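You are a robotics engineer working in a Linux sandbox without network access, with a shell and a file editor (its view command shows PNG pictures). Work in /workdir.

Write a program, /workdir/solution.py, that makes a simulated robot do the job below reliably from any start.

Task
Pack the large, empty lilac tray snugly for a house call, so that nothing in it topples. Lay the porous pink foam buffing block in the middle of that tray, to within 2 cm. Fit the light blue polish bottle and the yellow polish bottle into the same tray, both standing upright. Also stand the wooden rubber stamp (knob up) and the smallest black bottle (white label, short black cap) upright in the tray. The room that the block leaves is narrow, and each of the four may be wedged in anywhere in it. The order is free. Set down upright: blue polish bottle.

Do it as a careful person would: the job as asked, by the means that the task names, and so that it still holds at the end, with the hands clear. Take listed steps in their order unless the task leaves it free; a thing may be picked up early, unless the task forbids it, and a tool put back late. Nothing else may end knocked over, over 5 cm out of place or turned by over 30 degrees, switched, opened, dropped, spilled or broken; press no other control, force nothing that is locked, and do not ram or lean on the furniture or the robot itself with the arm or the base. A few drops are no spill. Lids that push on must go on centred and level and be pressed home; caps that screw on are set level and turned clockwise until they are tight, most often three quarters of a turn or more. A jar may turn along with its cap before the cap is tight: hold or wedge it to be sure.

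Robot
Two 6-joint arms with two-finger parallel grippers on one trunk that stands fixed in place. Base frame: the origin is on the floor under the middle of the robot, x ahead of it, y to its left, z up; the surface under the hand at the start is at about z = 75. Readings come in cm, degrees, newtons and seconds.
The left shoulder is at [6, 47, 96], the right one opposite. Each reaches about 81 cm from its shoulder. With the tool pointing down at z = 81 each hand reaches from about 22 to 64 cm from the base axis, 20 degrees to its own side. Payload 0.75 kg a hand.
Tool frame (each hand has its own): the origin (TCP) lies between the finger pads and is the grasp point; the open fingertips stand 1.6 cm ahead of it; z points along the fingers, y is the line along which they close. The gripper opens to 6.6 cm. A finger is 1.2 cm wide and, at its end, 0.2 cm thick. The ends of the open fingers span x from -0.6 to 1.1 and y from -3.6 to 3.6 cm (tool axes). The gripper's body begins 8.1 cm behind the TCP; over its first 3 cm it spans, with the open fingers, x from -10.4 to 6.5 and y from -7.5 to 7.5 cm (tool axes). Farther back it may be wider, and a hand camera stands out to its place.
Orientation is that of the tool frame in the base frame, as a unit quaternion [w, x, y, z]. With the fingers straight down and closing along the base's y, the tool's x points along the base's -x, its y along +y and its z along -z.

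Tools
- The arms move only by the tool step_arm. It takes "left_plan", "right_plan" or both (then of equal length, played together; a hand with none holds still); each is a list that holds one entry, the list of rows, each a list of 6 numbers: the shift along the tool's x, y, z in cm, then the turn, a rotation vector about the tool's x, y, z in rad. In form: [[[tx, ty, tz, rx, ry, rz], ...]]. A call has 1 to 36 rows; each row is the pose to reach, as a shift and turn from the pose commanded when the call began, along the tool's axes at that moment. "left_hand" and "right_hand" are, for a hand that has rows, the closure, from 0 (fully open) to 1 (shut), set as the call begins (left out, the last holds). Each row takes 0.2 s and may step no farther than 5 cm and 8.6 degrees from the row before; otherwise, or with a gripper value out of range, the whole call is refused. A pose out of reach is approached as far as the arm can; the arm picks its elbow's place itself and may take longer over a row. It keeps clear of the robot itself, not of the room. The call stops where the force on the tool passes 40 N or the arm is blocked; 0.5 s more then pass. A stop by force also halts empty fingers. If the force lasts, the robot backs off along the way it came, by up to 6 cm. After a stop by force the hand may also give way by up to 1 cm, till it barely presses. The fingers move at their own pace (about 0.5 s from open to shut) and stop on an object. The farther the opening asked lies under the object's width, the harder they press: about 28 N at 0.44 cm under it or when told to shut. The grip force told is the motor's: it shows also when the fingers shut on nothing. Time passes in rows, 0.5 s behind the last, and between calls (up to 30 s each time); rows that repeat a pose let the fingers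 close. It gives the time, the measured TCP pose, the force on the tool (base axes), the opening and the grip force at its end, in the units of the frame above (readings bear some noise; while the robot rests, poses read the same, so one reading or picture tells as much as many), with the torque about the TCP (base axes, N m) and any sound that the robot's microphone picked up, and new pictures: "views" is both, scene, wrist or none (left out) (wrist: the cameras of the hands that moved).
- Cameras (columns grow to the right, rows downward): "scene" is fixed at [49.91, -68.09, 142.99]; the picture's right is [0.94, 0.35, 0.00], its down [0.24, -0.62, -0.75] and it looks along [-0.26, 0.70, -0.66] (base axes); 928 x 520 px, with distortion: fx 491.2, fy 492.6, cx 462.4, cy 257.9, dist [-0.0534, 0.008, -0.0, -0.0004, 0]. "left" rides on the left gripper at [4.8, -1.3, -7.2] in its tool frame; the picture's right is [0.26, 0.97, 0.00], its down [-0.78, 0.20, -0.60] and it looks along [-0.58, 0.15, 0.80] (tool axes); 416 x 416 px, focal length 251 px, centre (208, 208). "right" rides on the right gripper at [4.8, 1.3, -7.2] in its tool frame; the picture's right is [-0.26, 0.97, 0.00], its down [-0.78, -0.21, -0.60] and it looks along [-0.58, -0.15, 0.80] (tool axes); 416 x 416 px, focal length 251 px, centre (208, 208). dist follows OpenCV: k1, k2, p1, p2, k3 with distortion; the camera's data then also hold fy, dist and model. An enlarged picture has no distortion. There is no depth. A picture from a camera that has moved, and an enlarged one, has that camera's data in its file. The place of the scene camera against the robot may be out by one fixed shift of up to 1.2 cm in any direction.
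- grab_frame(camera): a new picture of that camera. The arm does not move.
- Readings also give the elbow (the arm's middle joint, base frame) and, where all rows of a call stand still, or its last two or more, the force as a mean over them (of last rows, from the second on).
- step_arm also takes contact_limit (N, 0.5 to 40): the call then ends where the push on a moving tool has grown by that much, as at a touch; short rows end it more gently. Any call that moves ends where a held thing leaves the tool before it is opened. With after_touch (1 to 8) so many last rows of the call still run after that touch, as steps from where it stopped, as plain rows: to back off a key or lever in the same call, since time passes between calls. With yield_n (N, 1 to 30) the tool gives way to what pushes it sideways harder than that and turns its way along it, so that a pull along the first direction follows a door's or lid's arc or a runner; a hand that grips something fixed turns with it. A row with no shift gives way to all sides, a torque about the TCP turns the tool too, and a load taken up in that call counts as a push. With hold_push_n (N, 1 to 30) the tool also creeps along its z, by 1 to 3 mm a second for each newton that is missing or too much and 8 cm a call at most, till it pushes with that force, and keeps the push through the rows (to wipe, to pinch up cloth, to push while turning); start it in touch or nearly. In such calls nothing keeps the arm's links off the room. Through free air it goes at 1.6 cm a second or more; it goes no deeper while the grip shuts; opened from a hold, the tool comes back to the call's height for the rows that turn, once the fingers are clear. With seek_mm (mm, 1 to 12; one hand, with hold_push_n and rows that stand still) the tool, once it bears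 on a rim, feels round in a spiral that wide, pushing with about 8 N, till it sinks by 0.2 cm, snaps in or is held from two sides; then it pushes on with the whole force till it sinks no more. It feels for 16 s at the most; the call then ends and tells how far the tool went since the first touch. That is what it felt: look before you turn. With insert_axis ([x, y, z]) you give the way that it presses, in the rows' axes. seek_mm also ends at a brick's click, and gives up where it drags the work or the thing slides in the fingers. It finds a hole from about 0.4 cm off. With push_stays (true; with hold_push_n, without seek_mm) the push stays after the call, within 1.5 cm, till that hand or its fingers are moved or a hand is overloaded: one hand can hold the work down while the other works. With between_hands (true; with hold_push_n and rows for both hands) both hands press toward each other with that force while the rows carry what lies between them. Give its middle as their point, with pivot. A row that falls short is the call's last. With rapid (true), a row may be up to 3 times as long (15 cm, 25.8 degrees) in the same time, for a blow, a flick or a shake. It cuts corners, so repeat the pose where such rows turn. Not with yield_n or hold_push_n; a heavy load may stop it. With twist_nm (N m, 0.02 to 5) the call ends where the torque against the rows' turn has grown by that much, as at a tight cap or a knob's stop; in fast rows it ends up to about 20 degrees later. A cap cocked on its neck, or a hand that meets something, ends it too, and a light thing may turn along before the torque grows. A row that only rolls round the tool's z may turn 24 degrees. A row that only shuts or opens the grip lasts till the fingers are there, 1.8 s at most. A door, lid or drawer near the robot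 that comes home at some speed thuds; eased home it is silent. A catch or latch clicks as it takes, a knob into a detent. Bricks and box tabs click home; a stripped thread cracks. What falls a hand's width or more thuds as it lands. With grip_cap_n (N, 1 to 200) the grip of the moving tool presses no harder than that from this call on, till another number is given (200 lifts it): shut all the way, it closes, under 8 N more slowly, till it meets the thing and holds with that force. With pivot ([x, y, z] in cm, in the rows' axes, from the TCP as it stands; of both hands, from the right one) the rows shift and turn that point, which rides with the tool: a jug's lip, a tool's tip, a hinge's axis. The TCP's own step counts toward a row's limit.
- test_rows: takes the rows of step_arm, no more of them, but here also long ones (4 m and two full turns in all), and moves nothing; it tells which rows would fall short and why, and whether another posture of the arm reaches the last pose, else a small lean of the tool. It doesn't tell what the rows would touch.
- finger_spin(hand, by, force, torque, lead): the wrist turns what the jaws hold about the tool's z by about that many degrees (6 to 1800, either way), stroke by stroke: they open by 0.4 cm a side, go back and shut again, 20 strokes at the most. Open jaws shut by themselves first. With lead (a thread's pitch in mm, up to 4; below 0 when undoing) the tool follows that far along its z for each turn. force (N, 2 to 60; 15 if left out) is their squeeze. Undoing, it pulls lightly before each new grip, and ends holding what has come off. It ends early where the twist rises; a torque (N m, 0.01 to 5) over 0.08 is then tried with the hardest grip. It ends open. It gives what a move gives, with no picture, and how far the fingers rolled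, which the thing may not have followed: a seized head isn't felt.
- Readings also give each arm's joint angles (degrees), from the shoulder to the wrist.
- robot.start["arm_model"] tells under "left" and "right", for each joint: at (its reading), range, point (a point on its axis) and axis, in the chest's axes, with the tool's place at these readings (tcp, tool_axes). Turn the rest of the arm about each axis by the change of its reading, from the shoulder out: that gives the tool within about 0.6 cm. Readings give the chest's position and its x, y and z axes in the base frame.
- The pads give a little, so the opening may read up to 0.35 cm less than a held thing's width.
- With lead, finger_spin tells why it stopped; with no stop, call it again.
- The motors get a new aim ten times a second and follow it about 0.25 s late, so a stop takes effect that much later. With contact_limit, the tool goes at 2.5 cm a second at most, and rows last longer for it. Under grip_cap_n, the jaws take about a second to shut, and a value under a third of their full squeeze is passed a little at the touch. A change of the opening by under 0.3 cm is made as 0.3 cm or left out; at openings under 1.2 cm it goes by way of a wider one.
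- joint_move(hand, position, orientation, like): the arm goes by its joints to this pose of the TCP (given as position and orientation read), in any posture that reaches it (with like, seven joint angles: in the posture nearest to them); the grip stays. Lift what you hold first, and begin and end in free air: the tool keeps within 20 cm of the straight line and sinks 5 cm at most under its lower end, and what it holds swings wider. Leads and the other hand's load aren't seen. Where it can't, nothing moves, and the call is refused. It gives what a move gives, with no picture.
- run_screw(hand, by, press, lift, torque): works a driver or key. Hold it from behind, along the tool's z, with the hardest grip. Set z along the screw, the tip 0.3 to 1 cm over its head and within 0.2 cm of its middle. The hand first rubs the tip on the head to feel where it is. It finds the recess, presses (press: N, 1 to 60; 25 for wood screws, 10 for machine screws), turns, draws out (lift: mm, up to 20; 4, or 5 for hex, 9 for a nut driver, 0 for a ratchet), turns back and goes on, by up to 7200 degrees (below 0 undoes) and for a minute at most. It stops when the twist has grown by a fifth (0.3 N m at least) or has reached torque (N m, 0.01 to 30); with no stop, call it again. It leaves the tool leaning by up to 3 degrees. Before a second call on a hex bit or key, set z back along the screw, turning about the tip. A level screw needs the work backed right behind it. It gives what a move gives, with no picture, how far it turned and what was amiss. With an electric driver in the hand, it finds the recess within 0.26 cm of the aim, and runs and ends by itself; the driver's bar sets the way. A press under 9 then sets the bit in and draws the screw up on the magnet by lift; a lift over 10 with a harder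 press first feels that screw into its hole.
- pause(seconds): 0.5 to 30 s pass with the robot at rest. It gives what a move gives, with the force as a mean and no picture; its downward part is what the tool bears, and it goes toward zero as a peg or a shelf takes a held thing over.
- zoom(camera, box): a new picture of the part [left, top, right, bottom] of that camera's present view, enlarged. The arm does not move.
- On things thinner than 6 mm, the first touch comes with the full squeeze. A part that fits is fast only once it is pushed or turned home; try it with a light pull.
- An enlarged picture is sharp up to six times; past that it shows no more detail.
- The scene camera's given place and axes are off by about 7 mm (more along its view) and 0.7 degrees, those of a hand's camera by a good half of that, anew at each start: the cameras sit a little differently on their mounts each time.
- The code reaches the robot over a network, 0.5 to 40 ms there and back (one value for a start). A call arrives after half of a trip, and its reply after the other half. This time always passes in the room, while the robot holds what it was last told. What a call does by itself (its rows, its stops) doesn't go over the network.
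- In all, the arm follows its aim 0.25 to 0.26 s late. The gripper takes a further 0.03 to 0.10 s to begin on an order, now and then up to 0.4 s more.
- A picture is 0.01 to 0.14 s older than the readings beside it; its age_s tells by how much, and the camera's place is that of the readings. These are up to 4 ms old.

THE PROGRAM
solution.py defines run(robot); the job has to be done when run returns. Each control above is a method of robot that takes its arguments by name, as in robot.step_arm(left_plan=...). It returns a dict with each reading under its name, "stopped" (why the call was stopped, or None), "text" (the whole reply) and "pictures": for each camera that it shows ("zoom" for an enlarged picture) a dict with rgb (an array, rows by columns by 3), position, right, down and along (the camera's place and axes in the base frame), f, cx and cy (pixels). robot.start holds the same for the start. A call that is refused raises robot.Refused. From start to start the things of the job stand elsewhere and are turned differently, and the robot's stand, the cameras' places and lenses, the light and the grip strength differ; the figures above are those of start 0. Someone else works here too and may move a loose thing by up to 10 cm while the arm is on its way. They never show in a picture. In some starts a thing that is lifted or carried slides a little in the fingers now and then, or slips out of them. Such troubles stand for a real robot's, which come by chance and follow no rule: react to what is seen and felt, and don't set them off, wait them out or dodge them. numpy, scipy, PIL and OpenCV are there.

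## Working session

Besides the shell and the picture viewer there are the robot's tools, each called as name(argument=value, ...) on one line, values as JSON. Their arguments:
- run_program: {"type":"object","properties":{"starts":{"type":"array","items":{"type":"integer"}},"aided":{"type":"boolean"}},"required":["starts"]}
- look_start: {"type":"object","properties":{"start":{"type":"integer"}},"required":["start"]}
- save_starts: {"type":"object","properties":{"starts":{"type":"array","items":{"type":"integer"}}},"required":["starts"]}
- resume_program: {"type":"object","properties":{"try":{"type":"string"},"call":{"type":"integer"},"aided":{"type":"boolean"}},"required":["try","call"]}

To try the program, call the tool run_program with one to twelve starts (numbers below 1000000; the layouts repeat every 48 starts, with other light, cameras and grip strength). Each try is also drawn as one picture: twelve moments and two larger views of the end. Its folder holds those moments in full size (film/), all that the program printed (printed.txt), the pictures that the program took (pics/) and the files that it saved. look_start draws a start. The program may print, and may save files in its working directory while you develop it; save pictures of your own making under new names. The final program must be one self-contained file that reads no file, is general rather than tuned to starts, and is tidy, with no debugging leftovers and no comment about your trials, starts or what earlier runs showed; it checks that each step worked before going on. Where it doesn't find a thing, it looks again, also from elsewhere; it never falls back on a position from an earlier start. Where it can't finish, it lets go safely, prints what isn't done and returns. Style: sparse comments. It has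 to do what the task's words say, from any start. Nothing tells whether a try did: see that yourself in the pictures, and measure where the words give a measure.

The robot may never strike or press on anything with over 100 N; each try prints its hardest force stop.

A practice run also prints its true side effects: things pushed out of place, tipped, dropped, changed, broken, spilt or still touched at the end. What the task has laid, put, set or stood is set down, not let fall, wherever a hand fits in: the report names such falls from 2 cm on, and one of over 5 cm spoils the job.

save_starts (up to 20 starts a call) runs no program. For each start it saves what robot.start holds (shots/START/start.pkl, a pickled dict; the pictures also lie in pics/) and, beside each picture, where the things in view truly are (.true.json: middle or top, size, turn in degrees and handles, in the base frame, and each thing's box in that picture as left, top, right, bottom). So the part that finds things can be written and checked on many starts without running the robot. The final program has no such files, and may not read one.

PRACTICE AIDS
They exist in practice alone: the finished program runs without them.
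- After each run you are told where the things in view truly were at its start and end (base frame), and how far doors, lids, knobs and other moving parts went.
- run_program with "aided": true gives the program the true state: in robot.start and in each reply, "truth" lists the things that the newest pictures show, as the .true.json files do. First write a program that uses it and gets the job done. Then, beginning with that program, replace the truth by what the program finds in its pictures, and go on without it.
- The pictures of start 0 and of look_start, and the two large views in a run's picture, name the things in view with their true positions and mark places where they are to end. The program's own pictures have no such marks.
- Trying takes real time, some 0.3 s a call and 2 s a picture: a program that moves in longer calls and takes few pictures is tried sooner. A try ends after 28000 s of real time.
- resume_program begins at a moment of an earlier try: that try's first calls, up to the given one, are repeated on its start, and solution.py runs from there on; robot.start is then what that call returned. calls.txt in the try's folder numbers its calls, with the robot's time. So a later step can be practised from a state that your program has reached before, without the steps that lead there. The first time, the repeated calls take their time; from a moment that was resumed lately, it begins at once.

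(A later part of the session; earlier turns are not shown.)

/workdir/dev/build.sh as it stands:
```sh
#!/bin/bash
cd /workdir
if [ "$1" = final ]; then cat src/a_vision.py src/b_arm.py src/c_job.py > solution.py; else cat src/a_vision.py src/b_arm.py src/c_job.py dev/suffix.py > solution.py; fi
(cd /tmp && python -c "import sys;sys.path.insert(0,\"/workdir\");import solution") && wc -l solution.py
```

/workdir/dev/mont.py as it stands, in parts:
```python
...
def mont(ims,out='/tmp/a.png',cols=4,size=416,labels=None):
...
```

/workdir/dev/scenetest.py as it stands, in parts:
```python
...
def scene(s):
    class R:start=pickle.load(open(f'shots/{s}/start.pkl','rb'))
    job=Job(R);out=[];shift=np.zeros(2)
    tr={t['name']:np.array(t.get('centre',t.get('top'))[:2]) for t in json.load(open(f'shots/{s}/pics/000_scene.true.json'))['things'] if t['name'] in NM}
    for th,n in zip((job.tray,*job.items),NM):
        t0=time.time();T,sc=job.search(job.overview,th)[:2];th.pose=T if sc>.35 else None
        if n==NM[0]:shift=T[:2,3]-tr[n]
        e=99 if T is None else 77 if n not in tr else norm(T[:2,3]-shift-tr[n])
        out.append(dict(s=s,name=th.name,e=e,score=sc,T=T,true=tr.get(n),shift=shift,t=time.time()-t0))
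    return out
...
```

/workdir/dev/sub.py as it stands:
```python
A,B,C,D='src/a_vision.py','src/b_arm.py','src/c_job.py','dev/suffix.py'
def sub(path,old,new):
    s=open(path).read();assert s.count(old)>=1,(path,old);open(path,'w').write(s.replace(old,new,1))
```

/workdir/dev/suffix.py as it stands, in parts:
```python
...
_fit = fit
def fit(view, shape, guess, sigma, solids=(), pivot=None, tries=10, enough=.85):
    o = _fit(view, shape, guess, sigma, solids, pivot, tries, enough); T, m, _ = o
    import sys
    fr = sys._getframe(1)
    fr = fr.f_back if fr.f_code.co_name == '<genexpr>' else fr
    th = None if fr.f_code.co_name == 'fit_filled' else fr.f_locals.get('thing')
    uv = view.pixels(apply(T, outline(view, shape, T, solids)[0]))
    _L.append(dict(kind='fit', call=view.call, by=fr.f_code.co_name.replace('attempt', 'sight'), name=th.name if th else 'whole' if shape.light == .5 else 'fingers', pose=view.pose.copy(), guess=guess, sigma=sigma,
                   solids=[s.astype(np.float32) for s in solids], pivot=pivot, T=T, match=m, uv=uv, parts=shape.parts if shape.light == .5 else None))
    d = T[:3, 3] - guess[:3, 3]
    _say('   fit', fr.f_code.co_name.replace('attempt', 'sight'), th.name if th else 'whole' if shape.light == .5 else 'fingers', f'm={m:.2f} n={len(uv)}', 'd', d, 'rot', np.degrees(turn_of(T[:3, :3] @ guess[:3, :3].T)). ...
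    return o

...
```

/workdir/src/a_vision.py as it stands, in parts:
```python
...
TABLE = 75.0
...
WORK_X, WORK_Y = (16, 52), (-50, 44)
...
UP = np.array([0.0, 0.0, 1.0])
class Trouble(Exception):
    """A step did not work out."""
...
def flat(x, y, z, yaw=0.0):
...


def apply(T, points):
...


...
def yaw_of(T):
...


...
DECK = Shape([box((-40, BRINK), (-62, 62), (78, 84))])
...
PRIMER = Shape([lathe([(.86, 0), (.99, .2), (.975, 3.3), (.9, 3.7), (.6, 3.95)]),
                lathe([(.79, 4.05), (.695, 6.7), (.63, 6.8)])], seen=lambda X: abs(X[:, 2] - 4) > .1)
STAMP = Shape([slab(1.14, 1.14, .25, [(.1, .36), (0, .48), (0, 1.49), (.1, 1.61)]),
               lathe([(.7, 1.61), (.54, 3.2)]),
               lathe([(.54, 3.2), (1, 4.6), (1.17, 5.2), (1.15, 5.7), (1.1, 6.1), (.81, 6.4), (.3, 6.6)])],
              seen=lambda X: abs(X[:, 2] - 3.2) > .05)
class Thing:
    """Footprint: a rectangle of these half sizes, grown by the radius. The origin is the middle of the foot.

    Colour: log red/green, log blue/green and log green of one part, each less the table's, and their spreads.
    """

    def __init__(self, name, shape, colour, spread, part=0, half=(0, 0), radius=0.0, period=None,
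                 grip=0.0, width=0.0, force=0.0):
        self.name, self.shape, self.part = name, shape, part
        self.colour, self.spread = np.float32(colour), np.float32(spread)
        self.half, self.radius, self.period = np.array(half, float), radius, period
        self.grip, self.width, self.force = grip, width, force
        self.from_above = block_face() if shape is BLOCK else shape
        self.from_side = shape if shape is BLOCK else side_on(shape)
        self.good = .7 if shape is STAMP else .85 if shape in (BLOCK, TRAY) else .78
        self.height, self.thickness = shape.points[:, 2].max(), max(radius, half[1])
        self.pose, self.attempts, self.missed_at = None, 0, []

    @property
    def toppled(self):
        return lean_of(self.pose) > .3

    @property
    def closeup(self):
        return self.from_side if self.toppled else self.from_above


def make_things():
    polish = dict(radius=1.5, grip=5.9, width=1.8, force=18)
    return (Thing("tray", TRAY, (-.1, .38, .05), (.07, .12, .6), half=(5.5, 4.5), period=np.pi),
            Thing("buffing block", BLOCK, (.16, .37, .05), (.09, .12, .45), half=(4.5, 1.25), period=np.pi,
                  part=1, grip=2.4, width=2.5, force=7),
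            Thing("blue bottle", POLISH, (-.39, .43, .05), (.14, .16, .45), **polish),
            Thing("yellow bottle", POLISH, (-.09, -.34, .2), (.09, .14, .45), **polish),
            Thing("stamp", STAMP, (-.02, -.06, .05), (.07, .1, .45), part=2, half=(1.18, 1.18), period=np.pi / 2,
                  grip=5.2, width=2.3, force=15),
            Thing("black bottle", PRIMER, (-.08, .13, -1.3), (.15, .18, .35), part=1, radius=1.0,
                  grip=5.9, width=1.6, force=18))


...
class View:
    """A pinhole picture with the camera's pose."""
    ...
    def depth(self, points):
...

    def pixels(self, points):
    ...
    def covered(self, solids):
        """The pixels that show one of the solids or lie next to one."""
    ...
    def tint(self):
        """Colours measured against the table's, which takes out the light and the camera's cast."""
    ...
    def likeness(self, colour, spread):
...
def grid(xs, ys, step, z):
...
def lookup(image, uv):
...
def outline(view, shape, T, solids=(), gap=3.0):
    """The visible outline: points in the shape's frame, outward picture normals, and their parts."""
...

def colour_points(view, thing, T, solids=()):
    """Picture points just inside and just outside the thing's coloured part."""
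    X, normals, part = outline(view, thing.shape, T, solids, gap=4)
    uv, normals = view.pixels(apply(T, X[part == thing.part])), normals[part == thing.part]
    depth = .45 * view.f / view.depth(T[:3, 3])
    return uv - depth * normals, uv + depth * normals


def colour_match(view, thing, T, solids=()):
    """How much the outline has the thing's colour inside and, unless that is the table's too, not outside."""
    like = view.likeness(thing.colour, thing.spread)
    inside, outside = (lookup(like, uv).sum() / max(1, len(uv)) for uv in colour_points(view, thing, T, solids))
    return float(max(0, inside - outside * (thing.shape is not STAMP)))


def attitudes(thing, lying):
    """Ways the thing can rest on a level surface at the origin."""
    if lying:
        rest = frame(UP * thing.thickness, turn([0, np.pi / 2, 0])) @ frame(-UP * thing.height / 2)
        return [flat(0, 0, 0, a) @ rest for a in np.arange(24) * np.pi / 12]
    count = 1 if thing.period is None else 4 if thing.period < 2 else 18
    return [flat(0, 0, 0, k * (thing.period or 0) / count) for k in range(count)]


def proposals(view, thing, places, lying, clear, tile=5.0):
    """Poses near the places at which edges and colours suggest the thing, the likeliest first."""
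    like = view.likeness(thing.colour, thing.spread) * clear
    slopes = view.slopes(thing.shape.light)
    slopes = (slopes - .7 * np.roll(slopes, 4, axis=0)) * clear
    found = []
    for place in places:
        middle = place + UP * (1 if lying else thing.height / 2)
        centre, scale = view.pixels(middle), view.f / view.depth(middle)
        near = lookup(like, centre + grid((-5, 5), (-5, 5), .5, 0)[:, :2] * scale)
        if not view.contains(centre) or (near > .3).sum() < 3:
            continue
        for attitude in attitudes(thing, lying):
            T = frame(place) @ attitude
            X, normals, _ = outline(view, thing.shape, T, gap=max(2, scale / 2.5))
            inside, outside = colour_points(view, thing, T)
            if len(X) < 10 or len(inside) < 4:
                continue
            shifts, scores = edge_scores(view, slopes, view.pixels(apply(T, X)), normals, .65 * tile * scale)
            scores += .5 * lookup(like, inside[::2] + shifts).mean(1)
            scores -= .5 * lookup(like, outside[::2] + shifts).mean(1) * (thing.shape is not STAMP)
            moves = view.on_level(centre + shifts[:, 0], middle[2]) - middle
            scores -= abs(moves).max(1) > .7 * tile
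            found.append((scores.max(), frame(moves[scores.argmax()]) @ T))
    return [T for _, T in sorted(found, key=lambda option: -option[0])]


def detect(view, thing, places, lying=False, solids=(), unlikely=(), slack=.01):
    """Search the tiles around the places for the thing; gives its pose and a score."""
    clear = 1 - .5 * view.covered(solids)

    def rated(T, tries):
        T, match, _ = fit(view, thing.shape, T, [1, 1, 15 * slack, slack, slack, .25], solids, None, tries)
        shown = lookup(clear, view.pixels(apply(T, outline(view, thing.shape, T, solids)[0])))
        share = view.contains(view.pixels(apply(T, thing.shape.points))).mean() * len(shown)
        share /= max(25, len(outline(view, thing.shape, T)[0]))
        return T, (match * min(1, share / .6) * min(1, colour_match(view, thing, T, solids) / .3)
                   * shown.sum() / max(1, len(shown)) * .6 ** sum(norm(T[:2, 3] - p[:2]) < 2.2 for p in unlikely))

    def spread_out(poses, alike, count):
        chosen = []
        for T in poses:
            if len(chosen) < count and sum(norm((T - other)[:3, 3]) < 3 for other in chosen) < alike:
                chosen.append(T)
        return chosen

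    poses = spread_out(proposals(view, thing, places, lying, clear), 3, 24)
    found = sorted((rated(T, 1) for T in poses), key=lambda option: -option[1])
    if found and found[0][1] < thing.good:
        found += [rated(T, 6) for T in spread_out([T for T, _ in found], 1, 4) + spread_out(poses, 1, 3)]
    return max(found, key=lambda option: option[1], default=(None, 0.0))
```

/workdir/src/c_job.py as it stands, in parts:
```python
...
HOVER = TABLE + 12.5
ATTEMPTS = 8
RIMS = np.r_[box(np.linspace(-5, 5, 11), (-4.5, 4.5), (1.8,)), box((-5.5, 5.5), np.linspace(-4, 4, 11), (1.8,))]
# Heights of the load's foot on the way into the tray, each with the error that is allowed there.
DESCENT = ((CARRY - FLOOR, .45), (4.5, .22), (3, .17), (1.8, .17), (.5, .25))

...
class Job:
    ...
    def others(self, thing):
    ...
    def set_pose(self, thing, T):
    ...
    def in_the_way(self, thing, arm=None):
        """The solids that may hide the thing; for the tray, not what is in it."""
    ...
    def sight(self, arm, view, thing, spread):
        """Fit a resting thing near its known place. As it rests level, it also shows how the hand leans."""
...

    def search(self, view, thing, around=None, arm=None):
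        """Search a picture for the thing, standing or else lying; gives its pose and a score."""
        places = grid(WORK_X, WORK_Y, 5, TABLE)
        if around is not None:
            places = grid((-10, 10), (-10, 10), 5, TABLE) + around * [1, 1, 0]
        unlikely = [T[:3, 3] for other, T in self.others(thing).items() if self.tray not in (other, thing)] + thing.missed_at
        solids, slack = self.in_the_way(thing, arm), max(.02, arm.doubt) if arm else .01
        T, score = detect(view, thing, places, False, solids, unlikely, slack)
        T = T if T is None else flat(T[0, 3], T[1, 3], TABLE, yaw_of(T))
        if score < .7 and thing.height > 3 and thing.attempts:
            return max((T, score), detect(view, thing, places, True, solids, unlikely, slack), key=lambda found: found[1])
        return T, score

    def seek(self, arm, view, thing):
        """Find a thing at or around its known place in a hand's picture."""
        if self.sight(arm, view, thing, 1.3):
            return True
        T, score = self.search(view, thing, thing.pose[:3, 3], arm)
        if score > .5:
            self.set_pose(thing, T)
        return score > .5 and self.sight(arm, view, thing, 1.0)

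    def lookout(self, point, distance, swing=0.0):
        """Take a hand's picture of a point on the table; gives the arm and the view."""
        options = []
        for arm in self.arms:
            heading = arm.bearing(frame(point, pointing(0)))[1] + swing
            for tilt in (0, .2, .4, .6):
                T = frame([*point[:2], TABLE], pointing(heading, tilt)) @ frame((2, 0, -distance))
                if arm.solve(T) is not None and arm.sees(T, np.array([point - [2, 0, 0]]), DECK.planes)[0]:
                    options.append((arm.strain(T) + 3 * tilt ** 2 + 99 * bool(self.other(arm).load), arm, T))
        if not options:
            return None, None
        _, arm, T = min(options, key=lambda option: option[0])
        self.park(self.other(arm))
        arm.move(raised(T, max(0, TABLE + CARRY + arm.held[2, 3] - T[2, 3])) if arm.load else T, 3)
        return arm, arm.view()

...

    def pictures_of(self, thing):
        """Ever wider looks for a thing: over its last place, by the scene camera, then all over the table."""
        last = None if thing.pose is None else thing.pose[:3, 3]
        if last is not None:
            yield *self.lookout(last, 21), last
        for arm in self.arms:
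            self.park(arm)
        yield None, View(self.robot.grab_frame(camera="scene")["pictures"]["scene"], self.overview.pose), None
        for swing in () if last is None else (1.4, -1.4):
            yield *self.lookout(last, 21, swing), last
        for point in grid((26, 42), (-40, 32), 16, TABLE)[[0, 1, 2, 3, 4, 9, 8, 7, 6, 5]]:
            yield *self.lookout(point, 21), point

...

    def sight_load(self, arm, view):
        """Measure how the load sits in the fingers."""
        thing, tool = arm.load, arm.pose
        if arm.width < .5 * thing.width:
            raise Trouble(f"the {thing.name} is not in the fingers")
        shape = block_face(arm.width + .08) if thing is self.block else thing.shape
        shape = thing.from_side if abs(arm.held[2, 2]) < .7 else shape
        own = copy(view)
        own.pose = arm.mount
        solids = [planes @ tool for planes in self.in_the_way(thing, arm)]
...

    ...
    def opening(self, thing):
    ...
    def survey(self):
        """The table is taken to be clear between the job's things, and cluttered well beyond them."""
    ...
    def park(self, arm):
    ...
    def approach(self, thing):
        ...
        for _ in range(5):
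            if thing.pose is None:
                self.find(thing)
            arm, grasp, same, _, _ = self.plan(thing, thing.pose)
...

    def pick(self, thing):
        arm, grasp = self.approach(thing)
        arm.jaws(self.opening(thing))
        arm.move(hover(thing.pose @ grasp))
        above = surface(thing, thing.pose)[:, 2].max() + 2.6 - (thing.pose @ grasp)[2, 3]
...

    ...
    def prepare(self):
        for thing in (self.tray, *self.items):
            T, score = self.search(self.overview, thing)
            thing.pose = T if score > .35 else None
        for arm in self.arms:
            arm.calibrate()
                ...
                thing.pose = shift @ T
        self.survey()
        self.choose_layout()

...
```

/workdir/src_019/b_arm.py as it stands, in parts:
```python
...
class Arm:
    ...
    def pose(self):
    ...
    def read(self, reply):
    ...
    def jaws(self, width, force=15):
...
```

View /tmp/a.png

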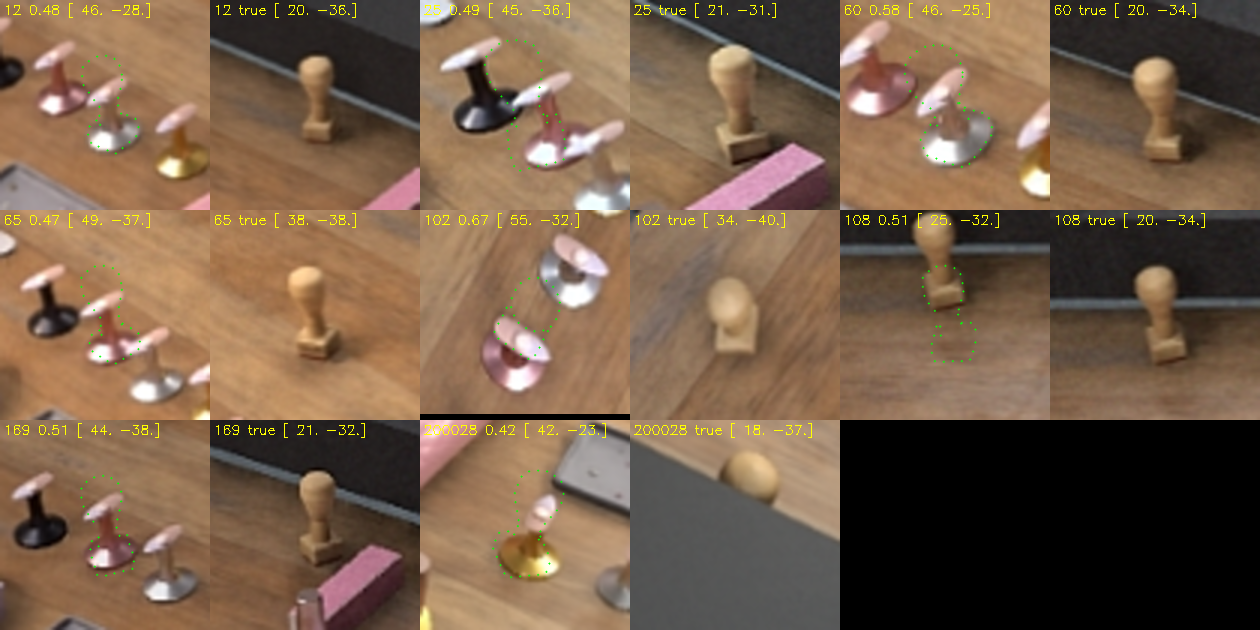

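```bash
cd /workdir; export OMP_NUM_THREADS=1; cat > /tmp/v2.py <<'E'
exec(open('dev/scenetest.py').read().split("if __name__")[0])
np.set_printoptions(precision=2,suppress=True,linewidth=200)
R=[r for r in pickle.load(open('/tmp/scene.pkl','rb')) if r['name']=='stamp']
def feat(v,T):
    X,n,part=outline(v,STAMP,T,DECK.planes,gap=2);uv=v.pixels(apply(T,X))-.45*v.f/v.depth(T[:3,3])*n
    like=v.likeness(np.float32((-.02,-.06,.05)),np.float32((.07,.1,.45)));l=lookup(like,uv)
    l2=lookup(v.likeness(np.float32((0,-.08,0)),np.float32((.07,.1,.7))),uv)
    return [l[part==k].mean() if (part==k).any() else np.nan for k in range(3)]+[l.mean(),l2.mean(),*np.median(lookup(v.tint(),uv),0)]
t,g=[],[]
for r in R:
    v=View(pickle.load(open(f"shots/{r['s']}/start.pkl",'rb'))['pictures']['scene'])
    (t if r['e']<3 else g).append(feat(v,r['T']))
print(np.nanpercentile(t,[0,5,25,50,75,100],axis=0));print(np.array(g))
E
python /tmp/v2.py
```

```text
[[ 0.34  0.01  0.32  0.35  0.38 -0.06 -0.16 -0.32]
 [ 0.43  0.05  0.41  0.38  0.43 -0.05 -0.15 -0.27]
 [ 0.55  0.18  0.51  0.5   0.56 -0.01 -0.1  -0.12]
 [ 0.67  0.28  0.6   0.6   0.67  0.01 -0.08 -0.01]
 [ 0.78  0.47  0.66  0.69  0.72  0.04 -0.05  0.18]
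 [ 0.89  0.82  0.76  0.8   0.79  0.08 -0.01  0.47]]
[[ 0.06  0.56  0.51  0.33  0.32 -0.02  0.15  0.19]
 [ 0.26  0.62  0.56  0.44  0.49  0.05  0.01  0.04]
 [ 0.04  0.35  0.37  0.22  0.22 -0.03  0.2   0.12]
 [ 0.03  0.01  0.54  0.26  0.29  0.03  0.03  0.01]
 [ 0.17   nan  0.7   0.48  0.48  0.01  0.01  0.1 ]
 [ 0.73  0.87  0.64  0.71  0.72  0.01 -0.02  0.05]
 [ 0.04  0.    0.48  0.23  0.23  0.09  0.11 -0.04]
 [ 0.13  0.22  0.46  0.29  0.29  0.01 -0.01  0.14]]
```

```bash
cd /workdir; export OMP_NUM_THREADS=1; python - <<'E'
exec(open('dev/sub.py').read())
s=open(A).read()
i,j=s.index('def colour_points('),s.index('def attitudes(')
s=s[:i]+'''def colour_points(view, thing, T, solids=()):
    """For each coloured part that shows, picture points just inside and just outside it."""
    X, normals, part = outline(view, thing.shape, T, solids, gap=4)
    uv, inset = view.pixels(apply(T, X)), normals * .45 * view.f / view.depth(T[:3, 3])
    return [((uv - inset)[part == k], (uv + inset)[part == k]) for k in thing.coloured if (part == k).sum() > 3]


def colour_match(view, thing, T, solids=()):
    """How much the outline has the thing's colour inside and, unless that is the table's too, not outside."""
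    like = view.likeness(thing.colour, thing.spread)
    return max(0, min((lookup(like, inside).mean() - lookup(like, outside).mean() * (thing.shape is not STAMP)
                       for inside, outside in colour_points(view, thing, T, solids)), default=0))


'''+s[j:]
open(A,'w').write(s)
sub(A,'''            inside, outside = colour_points(view, thing, T)
            if len(X) < 10 or len(inside) < 4:
                continue
''','''            points = colour_points(view, thing, T)
            if len(X) < 10 or not points:
                continue
            inside, outside = np.concatenate(points, axis=1)
''')
sub(A,"log green of one part, each less","log green of the coloured parts, each less")
sub(A,"spread, part=0, half","spread, coloured=(0,), half")
sub(A,"self.name, self.shape, self.part = name, shape, part","self.name, self.shape, self.coloured = name, shape, coloured")
sub(A,"part=1, grip=2.4","coloured=(1,), grip=2.4")
sub(A,"part=2, half=(1.18, 1.18), period=np.pi / 2,\n                  grip","coloured=(0, 2), half=(1.18, 1.18),\n                  period=np.pi / 2, grip")
sub(A,"part=1, radius=1.0","coloured=(1,), radius=1.0")
sub(A,"Thing(\"stamp\", STAMP, (-.02, -.06, .05), (.07, .1, .45)","Thing(\"stamp\", STAMP, (0, -.08, 0), (.07, .1, .6)")
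sub(A,"view.covered(solids)","view.covered([planes for planes in solids if planes is not DECK.planes[0]])")
sub(A,'''        self.pose, self.attempts, self.missed_at = None, 0, []''','''        self.pose, self.attempts, self.missed_at, self.may_lie = None, 0, [], False''')
sub(A,".6 ** sum(norm(T[:2, 3] - p[:2]) < 2.2 for p in unlikely))",".8 ** sum(norm(T[:2, 3] - p[:2]) < 2.2 for p in unlikely))")

s=open(C).read()
i,j=s.index('    def search('),s.index('    def lookout(')
s=s[:i]+'''    def search(self, view, thing, around=None, arm=None):
        """Search a picture for the thing, standing or else lying; gives its pose and a score."""
        places = grid(WORK_X, WORK_Y, 5, TABLE)
        if around is not None:
            places = grid((-10, 10), (-10, 10), 5, TABLE) + around * [1, 1, 0]
        taken = [T[:3, 3] for other, T in self.others(thing).items() if self.tray not in (other, thing)]
        unlikely, solids = 2 * taken + thing.missed_at, self.in_the_way(thing, arm)
        slack = max(.02, arm.doubt) if arm else .01
        T, score = detect(view, thing, places, False, solids, unlikely, slack)
        found = [(T if T is None else flat(T[0, 3], T[1, 3], TABLE, yaw_of(T)), score)]
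        if score < SURE and thing.height > 3 and thing.may_lie:
            found.append(detect(view, thing, places, True, solids, unlikely, slack))
        return max(found, key=lambda option: option[1])

    def spot(self, arm, view, thing, around, enough=.6):
        """Find a thing anywhere around a place in a hand's picture."""
        T, score = self.search(view, thing, around, arm)
        if score > enough:
            self.set_pose(thing, T)
        return score > enough and self.sight(arm, view, thing, 1.0)

    def seek(self, arm, view, thing):
        """Find a thing at its known place in a hand's picture, or else around it."""
        return self.sight(arm, view, thing, 1.3) or self.spot(arm, view, thing, thing.pose[:3, 3])

'''+s[j:]
i,j=s.index('    def pictures_of('),s.index('    def sight_load(')
s=s[:i]+'''    def guesses(self, thing):
        """Where to look for a thing, and from which side: its last place, the scene camera's hint, then everywhere."""
        last = [] if thing.pose is None else [thing.pose[:3, 3]]
        yield from ((point, 0) for point in last)
        for arm in self.arms:
            self.park(arm)
        T, score = self.search(View(self.robot.grab_frame(camera="scene")["pictures"]["scene"], self.overview.pose), thing)
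        if score > .35 and all(norm(T[:3, 3] - point) > 3 for point in last):
            yield T[:3, 3], 0
        yield from ((point, swing) for point in last for swing in (1.4, -1.4))
        yield from ((point, 0) for point in SWEEP)

    def find(self, thing):
        for enough in (.6, .5):
            for point, swing in self.guesses(thing):
                arm, view = self.lookout(point, 21, swing)
                if view and self.spot(arm, view, thing, point, enough):
                    return
            thing.may_lie = True
            thing.missed_at.clear()
        thing.attempts += ATTEMPTS // 2
        raise Trouble(f"the {thing.name} is not to be seen")

'''+s[j:]
open(C,'w').write(s)
sub(C,"ATTEMPTS = 8\n","ATTEMPTS = 8\nSURE = .7\nSWEEP = grid((26, 42), (-40, 32), 16, TABLE)[[0, 1, 2, 3, 4, 9, 8, 7, 6, 5]]\n")
sub(C,'''        arm.jaws(self.opening(thing))
''','''        thing.may_lie = True
        arm.jaws(self.opening(thing))
''')
sub(C,'''        for thing in (self.tray, *self.items):
            T, score = self.search(self.overview, thing)
            thing.pose = T if score > .35 else None
''','''        scores = {}
        for thing in (self.tray, *self.items):
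            T, scores[thing] = self.search(self.overview, thing)
            thing.pose = T if scores[thing] > .35 else None
''')
sub(C,'''        self.survey()
''','''        for thing in self.items:
            if scores[thing] < SURE:
                with suppress(Trouble):
                    self.find(thing)
        self.survey()
''')
E
grep -n "thing.part\b" src/*.py dev/*.py; time python dev/scenetest.py 12,25,60,65,102,108,169,200028,5,54,63,76,113,150,106,73,121,7,10,22
```

```text
tray 20 [0.71 0.74 0.78 0.8  0.8  0.81 0.86 0.9  0.9  0.94] 0.94 t=11.6 wrong []
buffing block 20 [0.51 0.56 0.67 0.72 0.74 0.74 0.75 0.77 0.78 0.8 ] 0.8 t=8.4 wrong []
blue bottle 20 [0.8  0.82 0.82 0.83 0.84 0.84 0.85 0.86 0.86 0.87] 0.87 t=1.7 wrong []
yellow bottle 20 [0.58 0.65 0.67 0.69 0.75 0.78 0.79 0.81 0.81 0.82] 0.82 t=1.4 wrong []
stamp 18 [0.56 0.61 0.66 0.67 0.67 0.68 0.69 0.69 0.69 0.7 ] 0.7 t=5.4 wrong [(200028, 60, 0.39), (73, 54, 0.44)]
black bottle 18 [0.73 0.81 0.83 0.84 0.85 0.85 0.86 0.87 0.87 0.9 ] 0.89 t=2.4 wrong [(200028, 30, 0.46), (73, 74, 0.32)]
real	5m10.130s
user	9m58.922s
sys	0m8.740s
```

```bash
cd /workdir; export OMP_NUM_THREADS=1; cat > /tmp/v.py <<'E'
import sys;sys.path.insert(0,'dev');from mont import mont
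exec(open('dev/scenetest.py').read().split("if __name__")[0])
R=[r for r in pickle.load(open('/tmp/scene.pkl','rb')) if r['e']>=3];ims=[];lab=[]
for r in R:
    v=View(pickle.load(open(f"shots/{r['s']}/start.pkl",'rb'))['pictures']['scene']);sh=STAMP if r['name']=='stamp' else PRIMER
    print(r['s'],r['shift'],v.pose[:3,3])
    for k,T in enumerate((r['T'],None if r['true'] is None else flat(*(r['true']+r['shift']),TABLE))):
        if T is None:ims.append(np.zeros((200,200,3),np.uint8));lab.append('-');continue
        c=v.pixels(apply(T,UP*3)).astype(int)-35;im=cv2.resize(v.rgb[c[1]:c[1]+70,c[0]:c[0]+70],None,fx=4,fy=4,interpolation=cv2.INTER_CUBIC)
        for u in (v.pixels(apply(T,outline(v,sh,T,DECK.planes,gap=3)[0]))-c+.5)*4:cv2.circle(im,(int(u[0]),int(u[1])),1,(0,255,0),-1)
        ims.append(im);lab.append(f"{r['s']} {'true' if k else round(r['score'],2)} {T[:2,3].round()}")
mont(ims,cols=4,size=210,labels=lab)
E
python /tmp/v.py
```

```text
200028 [-2.53509727 -2.20892058] [-32.   -34.61 151.03]
200028 [-2.53509727 -2.20892058] [-32.   -34.61 151.03]
73 [2.74153376 1.00347855] [-27.19 -38.63 147.64]
73 [2.74153376 1.00347855] [-27.19 -38.63 147.64]
```

View /tmp/a.png

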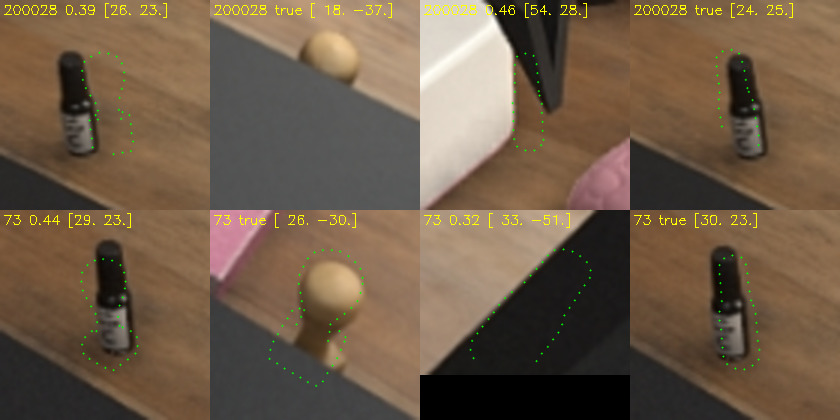

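```bash
cd /workdir; export OMP_NUM_THREADS=1; python - <<'E'
exec(open('dev/sub.py').read())
sub(C,'''        scores = {}
        for thing in (self.tray, *self.items):
            T, scores[thing] = self.search(self.overview, thing)
            thing.pose = T if scores[thing] > .35 else None
''','''        for thing in (self.tray, *self.items):
            T, score = self.search(self.overview, thing)
            thing.pose = T if score > (.35 if thing is self.tray else SURE) else None
''')
sub(C,"            if scores[thing] < SURE:\n","            if thing.pose is None:\n")
sub(D,"""    o = _fit(view, shape, guess, sigma, solids, pivot, tries, enough); T, m, _ = o
    import sys
    fr = sys._getframe(1)
""","""    o = _fit(view, shape, guess, sigma, solids, pivot, tries, enough); T, m, _ = o
    import sys
    fr = sys._getframe(1)
    if fr.f_code.co_name == 'rated':
        return o
""")
E
sed -i 's/th.pose=T if sc>.35 else None/th.pose=T if sc>.7 else None/' dev/scenetest.py
dev/build.sh; python -c "
for n in (73,121,54,63,76,113,150,106,60,102,12,25,169,108,65): print(n,n%48,end='; ')
print(200028%48)"
```

```text
1534 solution.py
73 25; 121 25; 54 6; 63 15; 76 28; 113 17; 150 6; 106 10; 60 12; 102 6; 12 12; 25 25; 169 25; 108 12; 65 17; 12
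```

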